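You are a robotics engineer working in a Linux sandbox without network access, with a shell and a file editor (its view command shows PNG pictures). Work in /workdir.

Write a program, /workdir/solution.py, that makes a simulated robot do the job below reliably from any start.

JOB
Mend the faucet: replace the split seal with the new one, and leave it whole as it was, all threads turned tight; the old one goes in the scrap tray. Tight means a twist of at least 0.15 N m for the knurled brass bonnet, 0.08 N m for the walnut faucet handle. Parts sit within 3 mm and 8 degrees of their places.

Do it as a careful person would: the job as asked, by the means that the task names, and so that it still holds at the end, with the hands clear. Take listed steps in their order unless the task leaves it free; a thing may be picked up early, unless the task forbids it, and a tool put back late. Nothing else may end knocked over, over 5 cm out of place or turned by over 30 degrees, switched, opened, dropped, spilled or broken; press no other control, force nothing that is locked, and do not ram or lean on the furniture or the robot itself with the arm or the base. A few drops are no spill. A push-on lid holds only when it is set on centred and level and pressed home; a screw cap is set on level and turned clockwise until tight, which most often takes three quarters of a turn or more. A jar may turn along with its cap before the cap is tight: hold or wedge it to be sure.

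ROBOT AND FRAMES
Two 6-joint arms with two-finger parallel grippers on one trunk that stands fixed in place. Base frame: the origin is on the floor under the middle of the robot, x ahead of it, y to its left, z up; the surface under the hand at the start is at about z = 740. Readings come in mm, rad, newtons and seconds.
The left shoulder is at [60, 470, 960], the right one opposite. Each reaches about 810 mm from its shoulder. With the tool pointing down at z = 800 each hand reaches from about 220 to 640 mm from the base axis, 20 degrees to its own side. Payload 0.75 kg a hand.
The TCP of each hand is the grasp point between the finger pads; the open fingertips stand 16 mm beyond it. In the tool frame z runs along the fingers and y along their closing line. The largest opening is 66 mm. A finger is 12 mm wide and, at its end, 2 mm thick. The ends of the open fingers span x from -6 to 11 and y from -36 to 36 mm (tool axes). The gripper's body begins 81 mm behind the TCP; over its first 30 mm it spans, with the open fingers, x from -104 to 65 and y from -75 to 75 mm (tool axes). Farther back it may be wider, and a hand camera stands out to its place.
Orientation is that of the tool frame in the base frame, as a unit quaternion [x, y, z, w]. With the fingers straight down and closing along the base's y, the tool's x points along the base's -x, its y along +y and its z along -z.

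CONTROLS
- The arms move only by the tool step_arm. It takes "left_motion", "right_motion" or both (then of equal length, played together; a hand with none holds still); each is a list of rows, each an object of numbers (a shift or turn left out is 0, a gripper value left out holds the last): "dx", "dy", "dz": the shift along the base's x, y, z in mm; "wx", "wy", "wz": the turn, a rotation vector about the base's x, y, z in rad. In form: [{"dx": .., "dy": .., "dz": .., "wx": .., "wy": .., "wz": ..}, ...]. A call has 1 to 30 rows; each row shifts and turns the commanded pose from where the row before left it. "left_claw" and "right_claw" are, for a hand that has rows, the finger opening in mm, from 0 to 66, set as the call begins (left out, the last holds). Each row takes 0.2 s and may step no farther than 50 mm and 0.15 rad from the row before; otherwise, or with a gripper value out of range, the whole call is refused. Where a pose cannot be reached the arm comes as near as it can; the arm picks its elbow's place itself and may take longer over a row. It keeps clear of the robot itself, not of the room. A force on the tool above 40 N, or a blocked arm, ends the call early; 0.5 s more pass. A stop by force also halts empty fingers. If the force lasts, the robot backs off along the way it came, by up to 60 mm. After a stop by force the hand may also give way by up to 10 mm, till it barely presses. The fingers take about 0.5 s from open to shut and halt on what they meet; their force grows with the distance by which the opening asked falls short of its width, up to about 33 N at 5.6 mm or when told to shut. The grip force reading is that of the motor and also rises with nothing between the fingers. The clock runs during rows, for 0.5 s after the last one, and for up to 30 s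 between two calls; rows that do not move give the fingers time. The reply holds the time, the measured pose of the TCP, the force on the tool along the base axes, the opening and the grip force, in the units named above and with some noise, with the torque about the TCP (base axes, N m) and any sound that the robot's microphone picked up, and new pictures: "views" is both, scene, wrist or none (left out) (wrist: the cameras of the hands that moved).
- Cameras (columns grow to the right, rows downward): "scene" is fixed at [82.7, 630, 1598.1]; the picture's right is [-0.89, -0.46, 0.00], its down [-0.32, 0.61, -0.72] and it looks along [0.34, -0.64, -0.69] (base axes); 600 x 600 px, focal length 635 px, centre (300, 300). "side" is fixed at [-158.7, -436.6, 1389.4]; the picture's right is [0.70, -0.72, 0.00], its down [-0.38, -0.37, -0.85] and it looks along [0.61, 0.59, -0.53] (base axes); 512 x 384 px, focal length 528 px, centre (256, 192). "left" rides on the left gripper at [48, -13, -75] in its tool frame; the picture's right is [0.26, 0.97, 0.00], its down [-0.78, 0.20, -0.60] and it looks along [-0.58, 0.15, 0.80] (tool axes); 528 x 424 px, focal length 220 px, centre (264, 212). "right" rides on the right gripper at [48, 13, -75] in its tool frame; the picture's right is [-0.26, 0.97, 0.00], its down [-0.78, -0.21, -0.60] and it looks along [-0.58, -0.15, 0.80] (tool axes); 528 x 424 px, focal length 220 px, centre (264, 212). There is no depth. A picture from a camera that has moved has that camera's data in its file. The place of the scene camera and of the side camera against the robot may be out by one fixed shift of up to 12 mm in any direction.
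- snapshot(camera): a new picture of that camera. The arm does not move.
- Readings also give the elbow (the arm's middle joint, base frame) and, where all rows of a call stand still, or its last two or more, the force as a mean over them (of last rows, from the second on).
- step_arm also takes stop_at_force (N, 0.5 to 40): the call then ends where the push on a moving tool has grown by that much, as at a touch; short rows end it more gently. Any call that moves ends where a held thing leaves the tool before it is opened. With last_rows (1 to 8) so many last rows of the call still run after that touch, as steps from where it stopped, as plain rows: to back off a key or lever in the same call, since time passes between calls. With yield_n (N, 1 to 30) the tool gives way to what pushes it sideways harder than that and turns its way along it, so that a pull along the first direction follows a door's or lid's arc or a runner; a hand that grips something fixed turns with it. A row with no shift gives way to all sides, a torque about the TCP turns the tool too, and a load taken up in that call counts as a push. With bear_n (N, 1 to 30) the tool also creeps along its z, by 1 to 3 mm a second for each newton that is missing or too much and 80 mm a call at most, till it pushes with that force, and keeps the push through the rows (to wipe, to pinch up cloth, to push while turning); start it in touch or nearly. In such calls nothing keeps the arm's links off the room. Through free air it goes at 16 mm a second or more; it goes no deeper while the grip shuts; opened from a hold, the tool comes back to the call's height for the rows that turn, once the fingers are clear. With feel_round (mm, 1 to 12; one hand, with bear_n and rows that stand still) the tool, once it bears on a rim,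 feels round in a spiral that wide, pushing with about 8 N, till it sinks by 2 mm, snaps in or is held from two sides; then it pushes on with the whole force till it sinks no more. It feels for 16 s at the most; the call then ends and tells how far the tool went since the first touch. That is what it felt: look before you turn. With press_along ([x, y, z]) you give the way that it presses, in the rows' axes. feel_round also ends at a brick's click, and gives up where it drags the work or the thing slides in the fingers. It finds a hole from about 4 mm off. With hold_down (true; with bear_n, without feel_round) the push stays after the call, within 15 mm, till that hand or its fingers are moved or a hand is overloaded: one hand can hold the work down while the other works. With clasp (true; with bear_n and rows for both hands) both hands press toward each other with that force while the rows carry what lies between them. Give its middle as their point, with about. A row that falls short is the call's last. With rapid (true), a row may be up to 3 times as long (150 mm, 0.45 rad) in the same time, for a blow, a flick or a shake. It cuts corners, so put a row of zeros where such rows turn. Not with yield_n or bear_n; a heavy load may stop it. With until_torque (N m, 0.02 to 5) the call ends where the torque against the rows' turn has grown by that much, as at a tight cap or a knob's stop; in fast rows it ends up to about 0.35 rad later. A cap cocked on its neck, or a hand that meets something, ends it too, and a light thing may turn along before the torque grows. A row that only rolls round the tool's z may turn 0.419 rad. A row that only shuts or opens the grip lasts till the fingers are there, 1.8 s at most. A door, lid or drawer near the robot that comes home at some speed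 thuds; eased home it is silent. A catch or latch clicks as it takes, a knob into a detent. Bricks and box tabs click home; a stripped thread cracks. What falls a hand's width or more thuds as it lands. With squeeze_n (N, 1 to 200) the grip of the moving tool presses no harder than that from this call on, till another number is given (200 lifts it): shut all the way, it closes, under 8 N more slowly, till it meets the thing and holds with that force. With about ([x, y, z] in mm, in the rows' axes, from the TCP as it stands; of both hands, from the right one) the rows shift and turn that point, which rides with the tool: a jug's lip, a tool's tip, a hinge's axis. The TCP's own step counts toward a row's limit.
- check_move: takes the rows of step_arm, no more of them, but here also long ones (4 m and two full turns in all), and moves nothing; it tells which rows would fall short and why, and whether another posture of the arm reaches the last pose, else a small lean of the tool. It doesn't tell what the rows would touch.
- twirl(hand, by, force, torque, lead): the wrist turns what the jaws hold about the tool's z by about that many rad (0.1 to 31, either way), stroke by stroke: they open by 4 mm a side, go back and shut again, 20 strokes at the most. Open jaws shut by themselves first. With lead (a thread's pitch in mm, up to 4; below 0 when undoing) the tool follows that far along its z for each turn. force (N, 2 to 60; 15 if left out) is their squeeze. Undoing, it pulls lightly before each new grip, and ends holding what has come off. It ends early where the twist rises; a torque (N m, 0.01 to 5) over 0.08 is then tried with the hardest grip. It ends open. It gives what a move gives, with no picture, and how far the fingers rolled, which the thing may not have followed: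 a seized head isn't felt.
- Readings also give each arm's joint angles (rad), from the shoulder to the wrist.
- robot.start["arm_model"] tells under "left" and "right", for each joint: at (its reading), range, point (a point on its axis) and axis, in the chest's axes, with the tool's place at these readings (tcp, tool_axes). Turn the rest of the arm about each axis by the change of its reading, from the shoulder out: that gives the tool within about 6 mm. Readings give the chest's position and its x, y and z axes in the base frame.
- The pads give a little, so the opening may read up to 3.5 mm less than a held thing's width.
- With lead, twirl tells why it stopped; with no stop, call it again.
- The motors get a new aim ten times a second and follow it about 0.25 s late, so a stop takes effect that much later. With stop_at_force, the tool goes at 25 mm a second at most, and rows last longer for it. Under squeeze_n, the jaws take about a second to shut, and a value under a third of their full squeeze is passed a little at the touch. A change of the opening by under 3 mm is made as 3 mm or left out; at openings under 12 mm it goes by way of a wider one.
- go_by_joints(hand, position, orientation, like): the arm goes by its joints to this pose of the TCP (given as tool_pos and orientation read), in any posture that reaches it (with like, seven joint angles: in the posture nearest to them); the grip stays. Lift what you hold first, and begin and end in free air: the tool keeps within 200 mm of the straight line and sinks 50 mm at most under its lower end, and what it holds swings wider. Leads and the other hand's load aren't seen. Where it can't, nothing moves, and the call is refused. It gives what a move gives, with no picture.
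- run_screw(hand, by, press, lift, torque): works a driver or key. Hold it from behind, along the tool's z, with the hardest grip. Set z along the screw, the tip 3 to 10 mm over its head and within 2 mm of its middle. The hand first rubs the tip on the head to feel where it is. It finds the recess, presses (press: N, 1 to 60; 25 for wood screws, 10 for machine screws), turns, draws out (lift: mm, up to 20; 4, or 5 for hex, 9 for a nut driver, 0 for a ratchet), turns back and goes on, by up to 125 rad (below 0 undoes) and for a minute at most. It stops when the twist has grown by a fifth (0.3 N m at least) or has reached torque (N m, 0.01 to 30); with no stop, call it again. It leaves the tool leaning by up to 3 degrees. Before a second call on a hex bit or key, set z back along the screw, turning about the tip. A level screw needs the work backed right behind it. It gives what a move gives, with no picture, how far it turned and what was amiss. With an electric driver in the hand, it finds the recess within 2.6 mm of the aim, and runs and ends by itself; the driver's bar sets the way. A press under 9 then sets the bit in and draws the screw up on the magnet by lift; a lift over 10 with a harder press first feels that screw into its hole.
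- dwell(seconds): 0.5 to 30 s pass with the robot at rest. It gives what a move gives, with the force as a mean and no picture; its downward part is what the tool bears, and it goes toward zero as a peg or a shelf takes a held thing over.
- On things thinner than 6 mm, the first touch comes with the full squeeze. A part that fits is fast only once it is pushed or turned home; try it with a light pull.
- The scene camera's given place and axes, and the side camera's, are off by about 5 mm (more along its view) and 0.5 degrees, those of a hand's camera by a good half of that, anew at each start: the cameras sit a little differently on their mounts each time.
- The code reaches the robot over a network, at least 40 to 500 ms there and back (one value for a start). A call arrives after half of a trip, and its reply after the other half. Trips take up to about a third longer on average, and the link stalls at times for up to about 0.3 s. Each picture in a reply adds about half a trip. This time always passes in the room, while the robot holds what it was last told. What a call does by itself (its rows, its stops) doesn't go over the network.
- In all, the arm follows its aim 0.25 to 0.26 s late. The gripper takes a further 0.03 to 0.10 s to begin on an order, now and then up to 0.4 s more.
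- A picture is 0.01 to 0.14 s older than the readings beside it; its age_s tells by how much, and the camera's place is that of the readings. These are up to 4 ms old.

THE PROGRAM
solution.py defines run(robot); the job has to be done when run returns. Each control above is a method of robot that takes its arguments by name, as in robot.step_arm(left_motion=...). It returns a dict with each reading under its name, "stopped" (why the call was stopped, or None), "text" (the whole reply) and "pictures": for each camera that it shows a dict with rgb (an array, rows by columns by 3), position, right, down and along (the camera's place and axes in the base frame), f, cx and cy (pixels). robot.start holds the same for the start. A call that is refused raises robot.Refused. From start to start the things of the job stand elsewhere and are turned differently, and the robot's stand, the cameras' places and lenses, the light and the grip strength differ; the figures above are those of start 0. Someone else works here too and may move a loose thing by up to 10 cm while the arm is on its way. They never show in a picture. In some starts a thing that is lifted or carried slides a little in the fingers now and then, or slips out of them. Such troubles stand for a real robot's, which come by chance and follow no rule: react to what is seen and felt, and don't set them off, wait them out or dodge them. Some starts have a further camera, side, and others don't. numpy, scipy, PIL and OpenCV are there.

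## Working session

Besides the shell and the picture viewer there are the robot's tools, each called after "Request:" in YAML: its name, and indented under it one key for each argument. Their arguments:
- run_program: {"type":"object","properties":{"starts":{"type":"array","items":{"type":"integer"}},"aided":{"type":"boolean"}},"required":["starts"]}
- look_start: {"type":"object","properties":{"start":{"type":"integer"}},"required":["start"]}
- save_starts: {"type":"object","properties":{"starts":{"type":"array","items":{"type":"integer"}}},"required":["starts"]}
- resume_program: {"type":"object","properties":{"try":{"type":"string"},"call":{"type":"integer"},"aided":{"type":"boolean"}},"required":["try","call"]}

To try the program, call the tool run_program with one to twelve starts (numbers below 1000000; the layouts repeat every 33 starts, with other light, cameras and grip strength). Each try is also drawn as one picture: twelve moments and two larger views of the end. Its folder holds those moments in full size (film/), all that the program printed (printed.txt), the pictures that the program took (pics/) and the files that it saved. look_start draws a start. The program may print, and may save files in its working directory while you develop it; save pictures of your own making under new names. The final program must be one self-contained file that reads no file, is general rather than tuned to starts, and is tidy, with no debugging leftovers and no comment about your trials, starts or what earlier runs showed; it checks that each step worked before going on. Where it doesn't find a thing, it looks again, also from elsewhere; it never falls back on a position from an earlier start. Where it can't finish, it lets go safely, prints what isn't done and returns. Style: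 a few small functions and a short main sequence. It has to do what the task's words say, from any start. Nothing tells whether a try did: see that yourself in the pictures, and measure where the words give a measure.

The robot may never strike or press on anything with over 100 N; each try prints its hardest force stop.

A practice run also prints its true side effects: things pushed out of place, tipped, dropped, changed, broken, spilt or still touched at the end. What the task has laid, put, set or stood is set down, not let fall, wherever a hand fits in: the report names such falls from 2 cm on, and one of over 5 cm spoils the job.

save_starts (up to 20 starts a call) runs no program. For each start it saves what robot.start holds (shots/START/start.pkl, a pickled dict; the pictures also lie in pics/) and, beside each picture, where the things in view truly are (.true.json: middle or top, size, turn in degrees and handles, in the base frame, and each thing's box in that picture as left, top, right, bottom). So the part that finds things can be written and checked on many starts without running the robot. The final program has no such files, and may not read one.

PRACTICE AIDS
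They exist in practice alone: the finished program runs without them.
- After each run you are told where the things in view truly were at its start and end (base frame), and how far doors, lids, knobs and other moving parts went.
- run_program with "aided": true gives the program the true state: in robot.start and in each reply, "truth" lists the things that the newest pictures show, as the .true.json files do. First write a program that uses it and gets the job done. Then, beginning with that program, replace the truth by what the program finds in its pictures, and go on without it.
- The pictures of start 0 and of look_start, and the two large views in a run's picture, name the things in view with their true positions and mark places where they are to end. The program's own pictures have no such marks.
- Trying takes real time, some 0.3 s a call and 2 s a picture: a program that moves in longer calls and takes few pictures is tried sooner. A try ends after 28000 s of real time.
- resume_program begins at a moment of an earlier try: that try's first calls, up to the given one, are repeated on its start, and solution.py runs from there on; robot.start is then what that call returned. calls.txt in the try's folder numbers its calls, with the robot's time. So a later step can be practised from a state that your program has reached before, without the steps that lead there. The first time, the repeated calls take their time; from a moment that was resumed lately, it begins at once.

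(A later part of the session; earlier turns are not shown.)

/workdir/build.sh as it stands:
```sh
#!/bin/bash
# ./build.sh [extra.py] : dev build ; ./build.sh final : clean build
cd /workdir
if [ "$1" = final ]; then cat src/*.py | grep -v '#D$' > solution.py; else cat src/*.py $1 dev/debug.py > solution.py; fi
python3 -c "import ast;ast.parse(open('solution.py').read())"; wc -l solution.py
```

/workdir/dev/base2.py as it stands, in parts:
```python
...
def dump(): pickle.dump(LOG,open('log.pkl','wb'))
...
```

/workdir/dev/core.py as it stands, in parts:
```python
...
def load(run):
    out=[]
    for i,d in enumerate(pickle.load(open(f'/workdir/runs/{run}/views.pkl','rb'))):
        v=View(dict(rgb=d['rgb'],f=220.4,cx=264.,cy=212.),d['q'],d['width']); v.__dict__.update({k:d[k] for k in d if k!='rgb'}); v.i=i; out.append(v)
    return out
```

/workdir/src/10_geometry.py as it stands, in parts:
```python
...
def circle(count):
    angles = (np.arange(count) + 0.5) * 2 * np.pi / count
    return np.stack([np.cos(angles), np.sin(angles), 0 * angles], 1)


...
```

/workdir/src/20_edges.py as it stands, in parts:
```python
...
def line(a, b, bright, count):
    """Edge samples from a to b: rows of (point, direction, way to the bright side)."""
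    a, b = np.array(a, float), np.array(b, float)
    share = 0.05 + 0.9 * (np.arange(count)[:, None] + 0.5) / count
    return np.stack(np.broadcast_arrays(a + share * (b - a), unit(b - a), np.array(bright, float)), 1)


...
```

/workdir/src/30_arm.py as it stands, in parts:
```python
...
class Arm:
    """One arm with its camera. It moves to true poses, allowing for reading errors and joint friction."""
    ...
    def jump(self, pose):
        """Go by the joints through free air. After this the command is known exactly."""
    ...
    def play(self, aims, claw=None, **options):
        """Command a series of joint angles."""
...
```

```bash
cd /workdir && cat dev/e4.py dev/e5.py dev/base2.py; ls runs/010_start24 runs/011_start24; head -c 3000 runs/010_start24/printed.txt
```

```text
def run(robot):
    h='left'; K=Kin(robot.start['arm_model'][h]); r=robot.start; out=[]
    def Q(r): return np.array(r[h+'_joint angles'])
    robot.step_arm(right_motion=[dict(dy=-30.,dz=-5.)]*6)
    p=np.array([400,90,1000.]); R=rz(-48)@ry(-12)@DOWN
    r=robot.go_by_joints(hand=h,position=p.tolist(),orientation=Rot.from_matrix(R).as_quat().tolist()); print(r['text'][-600:])
    qc=K.ik(p,R,Q(r)); out.append(('gbj',qc.copy(),Q(r)))
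    def to(q,tag,n=1,still=1,**kw):
        nonlocal p,R,qc
        p2,R2=K.fk(q); d=np.r_[p2-p,Rot.from_matrix(R2@R.T).as_rotvec()]/n
        r=robot.step_arm(left_motion=[dict(zip(['dx','dy','dz','wx','wy','wz'],map(float,d)))]*n+[dict(dx=0.)]*still,**kw)
        p,R,qc=p2,R2,q.copy(); out.append((tag,qc.copy(),Q(r),r[h+'_ft_force'],r[h+'_wrist_torque'])); return r
    q0=qc.copy()
    for j,a in zip(IDX,(3,8,7,4,5,4)):
        for k in (6,5,4,3,2,1,0,-1,-2,-3,-4,-3,-2,-1,0,1,2,0):
            q=q0.copy(); q[j]+=k*a*1e-3; to(q,'j%d'%j)
    for k in range(3): r=robot.dwell(seconds=5); out.append(('dwell',qc.copy(),Q(r)))
    for c in (30,66,30,66): to(qc,'claw',left_claw=c)
    for i,(dz,n) in enumerate([(-30,1),(30,1),(-30,10),(30,10),(-3,1),(-30,1)]):
        to(K.ik(p+[0,0,dz],R,qc),'z%d n%d'%(dz,n),n)
    for i in range(2):
        r=robot.go_by_joints(hand=h,position=p.tolist(),orientation=Rot.from_matrix(R).as_quat().tolist()); out.append(('gbj',qc.copy(),Q(r)))
        to(qc,'zero')
    pickle.dump(out,open('out.pkl','wb'))
    pics=[]
    robot.go_by_joints(hand='right',position=[300,-130,1000],orientation=Rot.from_matrix(rz(90)@ry(-60)@DOWN).as_quat().tolist())
    for yaw in(0,45,90,135,180,-90):
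        R=rz(-45+yaw-20*(yaw==180))@DOWN
        r=robot.go_by_joints(hand=h,position=[300,130,950],orientation=Rot.from_matrix(R).as_quat().tolist())
        pics.append((r,robot.snapshot(camera='right')['pictures']['right'],robot.snapshot(camera='scene')['pictures']['scene']))
    pickle.dump(pics,open('pics.pkl','wb'))
def run(robot):
    h='left'; K=Kin(robot.start['arm_model'][h])
    def M(r): return np.array(r[h+'_tool_pos']),Rot.from_quat(r[h+'_orientation']).as_matrix()
    def d(A,B): return np.round(Rot.from_matrix(A@B.T).as_rotvec(degrees=True),1)
    p=np.array([330,250,1000.])
    for t,sh,n in((2,0,12),(2,.05,12),(2,1,12),(5,0,12),(5,.05,12),(12,0,12),(2,0,4),(2,.5,4)):
        R=rz(-80)@ry(-t)@DOWN
        r=robot.go_by_joints(hand=h,position=p.tolist(),orientation=Rot.from_matrix(R).as_quat().tolist()); e0=d(M(r)[1],R)
        try: r=robot.step_arm(left_motion=[dict(wz=np.pi/2/n,dz=sh)]*n)
        except robot.Refused as e: print(t,sh,n,e); continue
        print(t,sh,n,e0,'base',d(M(r)[1],rz(90)@R),'tool',d(M(r)[1],R@rz(-90)))
    R=rz(-45)@DOWN; p=np.array([270,150,790.])
    r=robot.go_by_joints(hand=h,position=[270,150,900],orientation=Rot.from_matrix(R).as_quat().tolist())
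    r=robot.step_arm(left_motion=[dict(dz=-22.)]*5); print(M(r)[0],d(M(r)[1],R),r[h+'_ft_force'])
    r=robot.step_arm(left_motion=[dict(dz=-5.)]*12,stop_at_force=6); print(M(r)[0],d(M(r)[1],R),r[h+'_ft_force'],r['stopped'],r['text'][-300:])
    for dz in(0,2,2,2,2,5,5,30):
        r=robot.step_arm(left_motion=[dict(dz=dz*1.)]); print(dz,M(r)[0],d(M(r)[1],R),r[h+'_ft_force'])
    r=robot.step_arm(left_motion=[dict(dz=-10.)]); print(M(r)[0],d(M(r)[1],R),r[h+'_ft_force'])
import numpy as np, pickle, cv2
from scipy.spatial.transform import Rotation as Rot
DOWN = np.array([[-1.,0,0],[0,1,0],[0,0,-1]])
LOG=[]
def rz(a): return Rot.from_euler('z',a,degrees=True).as_matrix()
def ry(a): return Rot.from_euler('y',a,degrees=True).as_matrix()
def rx(a): return Rot.from_euler('x',a,degrees=True).as_matrix()
class Arm:
    def __init__(s,robot,h):
        s.robot=robot; s.r=robot.start; s.h=h
        s.p=np.array(s.r[h+'_tool_pos']); s.R=DOWN.copy(); s.log('start')
    def log(s,tag):
        r=s.r; h=s.h; LOG.append(dict(tag=tag,h=h,p=s.p.copy(),R=s.R.copy(),r=r))
        e=Rot.from_matrix(Rot.from_quat(r[h+'_orientation']).as_matrix()@s.R.T).as_rotvec(degrees=True)
        print(h[0],tag,np.round(s.p,1),'err',np.round(r[h+'_tool_pos']-s.p,1),np.round(e,1),'F',r[h+'_ft_force'],'q',r[h+'_joint angles'],'w',r[h+'_width'],r['stopped'] or '')
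    def go(s,p,R=None,tag='go',step=30,still=1,claw=None,**kw):
        R=s.R if R is None else R
        d=np.array(p,float)-s.p; w=Rot.from_matrix(R@s.R.T).as_rotvec()
        n=int(max(1,np.ceil(np.linalg.norm(d)/step),np.ceil(np.linalg.norm(w)/.14)))
        rows=[dict(zip(['dx','dy','dz','wx','wy','wz'],map(float,np.r_[d,w]/n)))]*n+[{'dx':0.}]*still
        if claw is not None: kw[s.h+'_claw']=claw
        s.r=s.robot.step_arm(**{s.h+'_motion':rows},**kw); s.p=np.array(p,float); s.R=R
        s.log(tag); return s.r
def dump(): pickle.dump(LOG,open('log.pkl','wb'))
def truth(r,name):
    for t in r['truth']:
        if name in t['name']: return t
runs/010_start24:
calls.txt
film
film.png
out.pkl
pics
pics.pkl
printed.txt
solution.py

runs/011_start24:
calls.txt
film
film.png
pics
printed.txt
solution.py
: [-0.8, 0.7, 4.0]
left_wrist_torque: [0.15, 0.1, -0.03]
left_width: 66.1
left_grasp_force: 0.0
left_joint angles: [0.841, 0.394, 0.0, 1.248, 0.0, 1.304, 0.009]
left_elbow: [173.1, 342.8, 1214.1]
right_tool_pos: [263.9, -297.2, 1072.0]
right_orientation: [-0.001, 1.0, -0.005, -0.005]
right_ft_force: [7.7, 8.0, 6.1]
right_wrist_torque: [-0.37, 0.19, -0.03]
right_width: 66.1
right_grasp_force: 0.0
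right_joint angles: [0.703, -0.293, 0.0, 1.838, 0.0, 1.611, 0.702]
right_elbow: [37.9, -489.0, 1264.1]
chest position: [-0.2, 0.1, 960.1]
chest axes: [[1.0, 0.0, 0.0], [0.0, 1.0, 0.0], [0.0, 0.0, 1.0]]
```

```bash
cd /workdir && python3 - <<'E'
import pickle,numpy as np
np.set_printoptions(precision=1,suppress=True,linewidth=200)
o=pickle.load(open('runs/010_start24/out.pkl','rb'))
q0=o[0][1]
for j in (0,1,3,4,5,6):
    r=[x for x in o if x[0]=='j%d'%j]
    print(j,'cmd',np.array([(x[1][j]-q0[j])*1e3 for x in r])); print('  q  ',np.array([(x[2][j]-q0[j])*1e3 for x in r]))
for x in o:
    if x[0][0]!='j': print(x[0],(x[1]-x[2])*1e3)
E
```

```text
0 cmd [ 18.  15.  12.   9.   6.   3.   0.  -3.  -6.  -9. -12.  -9.  -6.  -3.   0.   3.   6.   0.]
  q   [15.7 15.7 15.7 10.7  8.7  3.7  3.7  1.7 -3.3 -5.3 -8.3 -8.3 -8.3 -5.3 -5.3 -1.3  1.7  1.7]
1 cmd [ 48.  40.  32.  24.  16.   8.   0.  -8. -16. -24. -32. -24. -16.  -8.   0.   8.  16.   0.]
  q   [52.9 52.9 52.9 52.9 52.9 45.9 33.9 23.9 17.9 10.9 -3.1 -3.1 -3.1 -1.1  3.9  7.9 21.9 21.9]
3 cmd [ 42.  35.  28.  21.  14.   7.   0.  -7. -14. -21. -28. -21. -14.  -7.   0.   7.  14.   0.]
  q   [ 44.8  42.8  33.8  32.8  26.8  14.8  14.8   2.8   0.8  -9.2 -15.2 -15.2  -6.2  -4.2   0.8  12.8  12.8  12.8]
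4 cmd [ 24.  20.  16.  12.   8.   4.   0.  -4.  -8. -12. -16. -12.  -8.  -4.   0.   4.   8.   0.]
  q   [ 21.7  19.7  19.7  14.7  12.7   9.7   7.7  -2.3  -2.3  -4.3 -16.3 -15.3 -13.3 -11.3   0.7   0.7   3.7   2.7]
5 cmd [ 30.  25.  20.  15.  10.   5.   0.  -5. -10. -15. -20. -15. -10.  -5.   0.   5.  10.   0.]
  q   [ 27.4  27.4  27.4  16.4  16.4   6.4   4.4   1.4 -11.6 -11.6 -11.6 -11.6 -11.6  -9.6  -4.6   6.4   6.4   2.4]
6 cmd [ 24.  20.  16.  12.   8.   4.   0.  -4.  -8. -12. -16. -12.  -8.  -4.   0.   4.   8.   0.]
  q   [16.2 18.2 18.2 18.2 14.2 13.2  4.2 -2.8 -2.8 -7.8 -7.8 -7.8 -7.8 -7.8 -0.8 -0.8  4.2  4.2]
gbj [ 0.3 -3.9  0.  -2.8 -0.7 -6.4 -6.2]
dwell [  0.3 -21.9   0.   -5.8   2.3   0.6  -4.2]
dwell [  0.3 -21.9   0.   -5.8   2.3   0.6  -4.2]
dwell [  0.3 -21.9   0.   -5.8   2.3   0.6  -4.2]
claw [  0.3 -21.9   0.   -5.8   1.3   0.6  -4.2]
claw [  0.3 -21.9   0.   -5.8  -2.7   0.6  -4.2]
claw [  0.3 -21.9   0.   -5.8   1.3   0.6  -4.2]
claw [  0.3 -21.9   0.   -5.8  -0.7   0.6  -4.2]
z-30 n1 [ 0.3 -9.5  0.   3.5 -0.7 -7.  -4.1]
z30 n1 [  0.3 -21.9   0.  -12.8  -0.7   2.6  -4.2]
z-30 n10 [ 0.3 -9.5  0.   3.5 -0.7 -7.  -4.1]
z30 n10 [  0.3 -21.9   0.  -16.8  -0.7   5.6  -4.2]
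z-3 n1 [  0.3 -21.1   0.   -8.   -0.7  -2.   -4.2]
z-30 n1 [ 0.3 -7.8  0.  -1.2 -0.7 -2.1 -4.1]
gbj [ 0.3 -7.8  0.  -1.2 -0.7 -2.1 -4.1]
zero [ 0.3 -7.8  0.  -1.2 -0.7 -2.1 -4.1]
gbj [ 0.3 -7.8  0.  -1.2 -0.7 -2.1 -4.1]
zero [ 0.3 -7.8  0.  -1.2 -0.7 -2.1 -4.1]
```

```bash
cd /workdir
cat > dev/e8.py <<'E'
def run(robot):
    a=Arm(robot,'left'); out=[]
    a.jump([400,100,280,0,0]); q0=a.aim.copy()
    def to(d,tag,pre=(),still=1):
        a.play([q0+np.array(p)*1e-3 for p in pre]+[q0+np.array(d)*1e-3]*(1+still)); out.append((tag,np.array(d)*np.ones(6),(a.q-q0)*1e3,a.reply['left_ft_force'],a.reply['left_wrist_torque']))
    for rep in range(2):
        to(-30,'x')
        for k in range(-30,31,1 if rep==0 else 2): to(k,'up%d'%rep,still=0)
        for k in range(30,-31,-1 if rep==0 else -2): to(k,'down%d'%rep,still=0)
    for k in range(-10,21): to(k,'fastup',pre=[-60]*3)
    for k in range(-10,21): to(k,'fastdown',pre=[70]*3)
    amp=np.array([8,25,16,10,12,10.])
    for k in range(-10,21): to(k,'dither',pre=[k+amp*s*(1-i/14) for i,s in enumerate([1,-1]*7)])
    _pk.dump(out,open('out.pkl','wb'))
E
./build.sh dev/e8.py
```

```text
698 solution.py
```

Request:
run_program:
  starts: [3,24]

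```text
start 3: the program ran to its end; ended at 447 s after 280 calls; force stops 0; side effects: none; picture: runs/014_start3/film.png
truly, at the start (base frame, mm): new seal middle [279.0, -37.0, 744.0], turned -103.0 degrees; knurled brass bonnet middle [370.0, 60.0, 845.0], turned -90.0 degrees; walnut faucet handle middle [370.0, 60.0, 908.0], turned -90.0 degrees; scrap top [371.0, -173.0, 744.0], turned 35.0 degrees; scrap tray middle [371.0, -173.0, 753.0], turned 35.0 degrees; leaflet middle [585.0, 152.0, 873.0], turned -86.0 degrees; peg board middle [328.0, 342.0, 751.0], turned -110.0 degrees
truly, at the end (base frame, mm): new seal middle [279.0, -37.0, 744.0], turned -103.0 degrees; knurled brass bonnet middle [370.0, 60.0, 845.0], turned -90.0 degrees; walnut faucet handle middle [370.0, 60.0, 908.0], turned -90.0 degrees; scrap top [371.0, -173.0, 744.0], turned 35.0 degrees; leaflet middle [585.0, 152.0, 873.0], turned -86.0 degrees; peg board middle [328.0, 342.0, 751.0], turned -110.0 degrees; scrap tray middle [371.0, -173.0, 753.0], turned 35.0 degrees
cpu 1 s, 0 views

start 24: the program ran to its end; ended at 466 s after 280 calls; force stops 0; side effects: none; picture: runs/014_start24/film.png
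truly, at the start (base frame, mm): new seal middle [388.0, 3.0, 744.0], turned 4.0 degrees; knurled brass bonnet middle [470.0, 60.0, 845.0], turned -90.0 degrees; walnut faucet handle middle [470.0, 60.0, 908.0], turned -90.0 degrees; scrap top [433.0, -97.0, 744.0], turned 88.0 degrees; scrap tray middle [433.0, -97.0, 753.0], turned 88.0 degrees
truly, at the end (base frame, mm): new seal middle [388.0, 3.0, 744.0], turned 4.0 degrees; knurled brass bonnet middle [470.0, 60.0, 845.0], turned -90.0 degrees; walnut faucet handle middle [470.0, 60.0, 908.0], turned -90.0 degrees; scrap top [433.0, -97.0, 744.0], turned 88.0 degrees; scrap tray middle [433.0, -97.0, 753.0], turned 88.0 degrees; peg board middle [507.0, 313.0, 751.0], turned -111.0 degrees; leaflet middle [771.0, 60.0, 873.0], turned -107.0 degrees
cpu 1 s, 0 views
```

```bash
cd /workdir && cat > dev/an10.py <<'E'
import pickle,numpy as np,cv2
im=np.full((4*300,6*310,3),255,'u1')
col={'up0':(0,0,255),'up1':(255,0,255),'down0':(255,0,0),'down1':(255,200,0),'fastup':(0,0,255),'fastdown':(255,0,0),'dither':(0,160,0)}
for r,s in enumerate((3,24)):
    o=pickle.load(open(f'runs/014_start{s}/out.pkl','rb'))
    for t,d,q,F,T in o:
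        if t not in col: continue
        row=2*r+(t[0] in 'f' or t=='dither')
        for j in range(6):
            cv2.circle(im,(int(j*310+155+d[j]*4.5),int(row*300+170-q[j]*3.5)),2,col[t],-1)
for row in range(4):
    for j in range(6):
        cv2.line(im,(j*310+155-135,row*300+170+105),(j*310+155+135,row*300+170-105),(180,180,180),1)
cv2.imwrite('v/a.png',im)
E
python3 dev/an10.py
```

```text
(no output)
```

View /workdir/v/a.png

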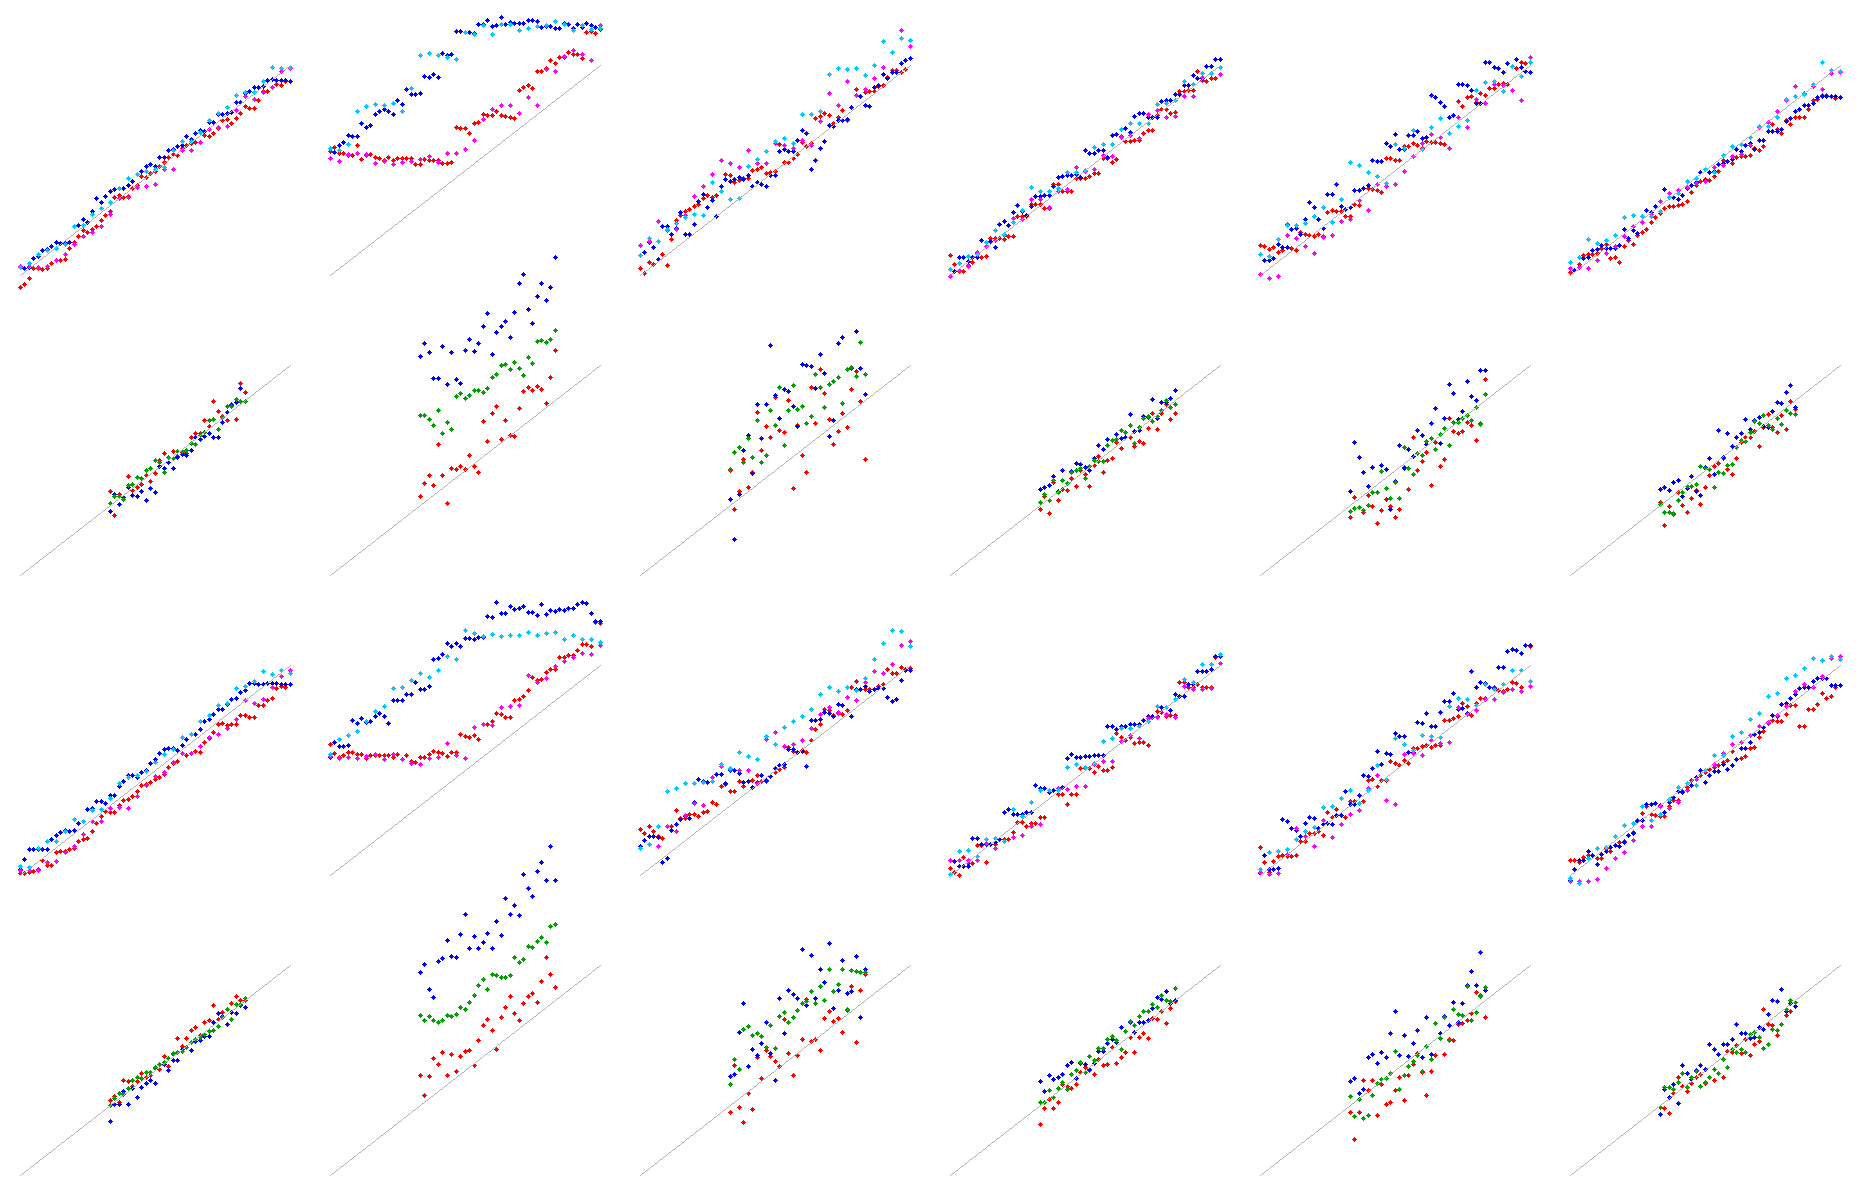

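```bash
cd /workdir && head -c 1500 runs/014_start3/calls.txt; echo; python3 - <<'E'
import pickle,numpy as np
np.set_printoptions(precision=1,suppress=True,linewidth=200)
o=pickle.load(open('runs/014_start3/out.pkl','rb'))
for t,d,q,F,T in o[:62]: print(t,d[0],q,F,T)
E
```

```text
1 1.7 s go_by_joints
2 2.9 s step_arm
3 3.9 s step_arm
4 4.8 s step_arm
5 5.8 s step_arm
6 6.8 s step_arm
7 7.8 s step_arm
8 8.8 s step_arm
9 9.8 s step_arm
10 10.7 s step_arm
11 11.7 s step_arm
12 12.7 s step_arm
13 13.7 s step_arm
14 14.7 s step_arm
15 15.6 s step_arm
16 16.6 s step_arm
17 17.6 s step_arm
18 18.6 s step_arm
19 19.6 s step_arm
20 20.5 s step_arm
21 21.5 s step_arm
22 22.5 s step_arm
23 23.5 s step_arm
24 24.5 s step_arm
25 25.4 s step_arm
26 26.4 s step_arm
27 27.4 s step_arm
28 28.4 s step_arm
29 29.4 s step_arm
30 30.4 s step_arm
31 31.6 s step_arm
32 32.5 s step_arm
33 33.5 s step_arm
34 34.5 s step_arm
35 35.6 s step_arm
36 36.6 s step_arm
37 37.6 s step_arm
38 38.6 s step_arm
39 39.5 s step_arm
40 40.5 s step_arm
41 41.5 s step_arm
42 42.5 s step_arm
43 43.5 s step_arm
44 44.4 s step_arm
45 45.4 s step_arm
46 46.4 s step_arm
47 47.4 s step_arm
48 48.4 s step_arm
49 49.3 s step_arm
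50 50.4 s step_arm
51 51.3 s step_arm
52 52.3 s step_arm
53 53.3 s step_arm
54 54.3 s step_arm
55 55.3 s step_arm
56 56.2 s step_arm
57 57.3 s step_arm
58 58.3 s step_arm
59 59.2 s step_arm
60 60.2 s step_arm
61 61.2 s step_arm
62 62.2 s step_arm
63 63.2 s step_arm
64 64.2 s step_arm
65 65.2 s step_arm
66 66.1 s step_arm
67 67.1 s step_arm
68 68.1 s step_arm
69 69.1 s step_arm
70 70.0 s step_arm
71 71.0 s step_arm
72 72.0 s step_arm
73 73.1 s step_arm
74 74.1 s step_arm
75 75.1 s step_arm
76 76.0 s step_arm
77 77.0 s step_arm
78 78.0 s step_arm
79 79.0 s step_arm
80 80.0 s ste
x -30.0 [-33.6   4.9 -26.5 -24.4 -22.5 -29.2] [2.0, -2.0, -4.0] [0.03, 0.14, 0.01]
up0 -30.0 [-33.7   5.4 -28.  -24.4 -21.5 -29.4] [4.2, -4.2, -2.9] [0.06, 0.2, 0.02]
up0 -29.0 [-32.7   6.4 -29.7 -27.  -21.9 -28.7] [13.3, -13.0, 3.5] [0.25, 0.33, -0.02]
up0 -28.0 [-31.    4.6 -26.3 -29.  -22.7 -27.1] [0.8, 0.7, -4.5] [-0.31, -0.23, -0.03]
up0 -27.0 [-28.1   4.8 -26.9 -29.1 -22.2 -24.3] [6.4, -5.7, -1.8] [-0.22, -0.1, -0.04]
up0 -26.0 [-28.    4.  -25.7 -27.2 -23.4 -24. ] [10.4, -10.8, 3.3] [0.06, -0.06, -0.01]
up0 -25.0 [-28.3   4.2 -24.3 -26.5 -23.1 -24.2] [13.9, -14.1, 5.0] [0.32, 0.18, 0.03]
up0 -24.0 [-28.1   7.  -27.3 -23.5 -15.5 -23.7] [-1.2, 1.5, -3.9] [-0.16, -0.28, -0.06]
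up0 -23.0 [-26.8   2.9 -20.  -25.  -22.5 -22.5] [10.5, -9.9, 3.3] [0.09, 0.0, -0.01]
up0 -22.0 [-25.8   4.3 -14.3 -24.6 -23.1 -21.4] [13.8, -14.3, 5.6] [0.37, 0.22, -0.02]
up0 -21.0 [-25.8   4.3 -12.9 -19.7 -18.  -25.3] [-4.0, 3.8, -5.9] [-0.2, -0.31, 0.04]
up0 -20.0 [-25.5   3.6 -11.8 -19.7 -18.4 -25. ] [4.7, -4.8, 0.0] [0.09, -0.03, 0.07]
up0 -19.0 [-22.6   3.3 -11.3 -19.7 -18.6 -26.6] [9.1, -8.7, 3.4] [0.33, 0.21, -0.02]
up0 -18.0 [-20.6   2.8 -10.4 -19.8 -18.9 -22. ] [-2.9, 2.8, -4.7] [-0.23, -0.34, 0.01]
up0 -17.0 [-18.9   3.7  -9.9 -19.  -18.4 -20.2] [9.5, -9.4, 5.5] [0.28, 0.08, 0.03]
up0 -16.0 [-17.4   2.7  -8.2 -19.  -19.1 -21.3] [9.6, -10.2, 5.5] [0.33, 0.23, 0.0]
up0 -15.0 [-17.9   3.2  -7.2 -13.3 -12.1 -18.6] [-8.0, 7.6, -6.4] [-0.2, -0.3, -0.01]
up0 -14.0 [-17.    3.3  -7.7 -13.3 -11.7 -17.8] [3.2, -2.6, 1.6] [0.1, -0.08, -0.05]
up0 -13.0 [-16.2   3.3  -7.4 -13.4 -12.  -16.9] [8.5, -8.4, 5.1] [0.34, 0.18, 0.02]
up0 -12.0 [-14.5   3.4  -4.7 -10.  -11.9 -14.9] [-1.0, 1.4, -1.3] [-0.24, -0.3, 0.01]
up0 -11.0 [-13.1   1.4  -1.3 -10.  -13.3 -13.5] [3.4, -1.6, 1.9] [0.12, -0.02, -0.01]
up0 -10.0 [-12.    1.5  -1.5 -10.  -13.2 -12.4] [2.8, -2.6, 1.9] [0.1, -0.01, -0.04]
up0 -9.0 [ -7.9   2.9  -3.5 -11.1  -9.9 -11. ] [-5.5, 7.4, -4.1] [-0.36, -0.19, -0.05]
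up0 -8.0 [ -7.2   2.6  -3.  -11.1 -10.1 -10.3] [3.4, -3.2, 3.0] [0.0, 0.14, -0.03]
up0 -7.0 [ -7.9   2.8  -2.3  -4.2  -5.2 -10.3] [-12.0, 12.4, -4.7] [-0.2, -0.31, 0.01]
up0 -6.0 [ -7.6   2.8  -2.3  -4.2  -5.2 -10. ] [-0.6, 0.7, 2.3] [0.19, 0.31, -0.03]
up0 -5.0 [-5.3  1.9 -0.1 -6.1 -5.7 -9.7] [-6.6, 8.2, -1.9] [-0.27, -0.23, -0.02]
up0 -4.0 [-4.4  1.9  0.2 -6.1 -6.  -8.9] [-1.9, 2.0, 1.7] [-0.06, 0.0, -0.03]
up0 -3.0 [-1.9  2.   0.6 -6.1 -6.6 -6.4] [1.1, -1.5, 4.4] [0.15, 0.19, 0.0]
up0 -2.0 [-2.1 12.  -1.1 -2.6  3.3 -4.4] [-8.8, 10.5, -4.5] [-0.1, -0.24, 0.0]
up0 -1.0 [-1.1 11.8 -0.7 -2.5  3.1 -3.4] [0.1, 0.3, 3.2] [0.3, 0.14, 0.0]
up0 0.0 [-0.6 11.8 -0.4 -2.5  2.8 -2.8] [-0.6, 2.3, 2.4] [0.26, 0.09, -0.02]
up0 1.0 [ 1.  10.5  7.3 -1.9  2.8 -3. ] [-11.8, 14.3, -6.4] [-0.31, -0.22, -0.05]
up0 2.0 [ 2.2 13.4  2.3 -1.1  6.6 -1.7] [-9.0, 9.9, -4.1] [-0.2, -0.16, -0.02]
up0 3.0 [ 3.6 13.6  2.  -1.1  6.7 -0.3] [-3.5, 5.1, 1.3] [0.09, 0.12, 0.0]
up0 4.0 [ 4.3 16.   3.4  3.3  7.6  2.7] [2.4, -3.7, 3.7] [0.28, 0.06, 0.01]
up0 5.0 [ 4.2 15.6  4.4  3.2  7.   2.5] [2.7, -4.0, 4.7] [0.23, 0.08, 0.01]
up0 6.0 [ 6.2 15.5  7.9  2.2  6.2  1.8] [-7.8, 10.6, -4.0] [-0.28, -0.18, -0.05]
up0 7.0 [ 7.  16.6  6.8  3.1  8.1  3.5] [1.7, -1.7, 2.8] [0.06, 0.15, 0.02]
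up0 8.0 [ 7.5 15.5  7.7  9.4  7.7  3.8] [-2.1, 1.7, 0.9] [-0.13, -0.21, -0.02]
up0 9.0 [ 7.8 15.4 14.7  8.2  7.9  4. ] [-2.8, 4.9, -0.4] [-0.26, -0.12, 0.01]
up0 10.0 [ 7.9 15.  15.3  8.2  7.7  4.1] [-1.0, 0.9, 1.9] [-0.15, -0.02, -0.05]
up0 11.0 [ 9.9 14.6 16.   8.3  7.3  6.1] [1.2, -0.6, 4.4] [0.05, 0.13, -0.07]
up0 12.0 [ 9.5 22.7 15.5  8.6 15.   5.7] [-10.5, 12.9, -5.0] [-0.22, -0.22, 0.02]
up0 13.0 [10.4 23.5 13.4 10.4 15.5  6.8] [4.7, -4.5, 5.1] [0.37, 0.17, -0.04]
up0 14.0 [11.9 24.  15.1 11.3 19.5 11. ] [-10.1, 11.2, -4.4] [-0.31, -0.21, -0.03]
up0 15.0 [14.  23.2 17.1 11.4 18.2 13.1] [-3.9, 6.4, 0.4] [-0.01, 0.06, -0.02]
up0 16.0 [14.6 28.2 14.3 15.7 20.8 11.5] [-10.1, 11.3, -4.1] [-0.22, -0.3, -0.01]
up0 17.0 [13.3 28.2 17.8 17.3 21.  10.3] [3.5, -4.3, 4.3] [0.35, 0.2, -0.03]
up0 18.0 [14.6 29.  23.  17.3 19.3 14.2] [-11.5, 13.2, -5.6] [-0.27, -0.21, 0.01]
up0 19.0 [16.  31.2 21.  16.3 21.8 12.9] [-4.9, 5.0, -1.1] [-0.12, 0.0, -0.02]
up0 20.0 [18.1 30.5 22.2 16.4 21.3 15. ] [-3.0, 2.4, 1.2] [0.05, 0.14, -0.03]
up0 21.0 [17.4 32.1 22.4 22.6 23.2 14.9] [-6.2, 7.3, -1.3] [-0.02, -0.15, -0.03]
up0 22.0 [17.4 32.1 22.4 22.6 23.2 14.9] [-3.7, 5.1, 0.3] [0.08, -0.12, -0.01]
up0 23.0 [19.8 33.6 24.  22.6 24.5 17.2] [-8.9, 10.9, -3.8] [-0.31, -0.22, -0.02]
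up0 24.0 [22.4 33.1 24.3 22.8 24.7 19.9] [-1.0, -0.1, 1.6] [-0.06, -0.01, -0.01]
up0 25.0 [22.3 33.  26.5 28.2 24.5 20.3] [-0.8, 0.7, 1.5] [0.0, -0.09, 0.0]
up0 26.0 [23.5 31.8 28.5 25.6 22.7 21.2] [-4.9, 4.6, 0.0] [-0.34, -0.21, 0.0]
up0 27.0 [24.4 39.2 28.4 25.3 28.9 21.2] [-9.7, 12.2, -4.3] [-0.26, -0.26, -0.01]
up0 28.0 [24.1 39.5 27.9 26.1 30.8 21. ] [-1.9, 2.9, 1.0] [0.15, 0.04, -0.04]
up0 29.0 [25.2 39.  28.8 26.1 30.4 20.3] [-0.8, 1.2, 4.6] [0.3, 0.21, -0.03]
up0 30.0 [25.4 40.3 31.9 31.5 28.  20.8] [-4.9, 4.2, 0.5] [-0.04, -0.14, 0.0]
```

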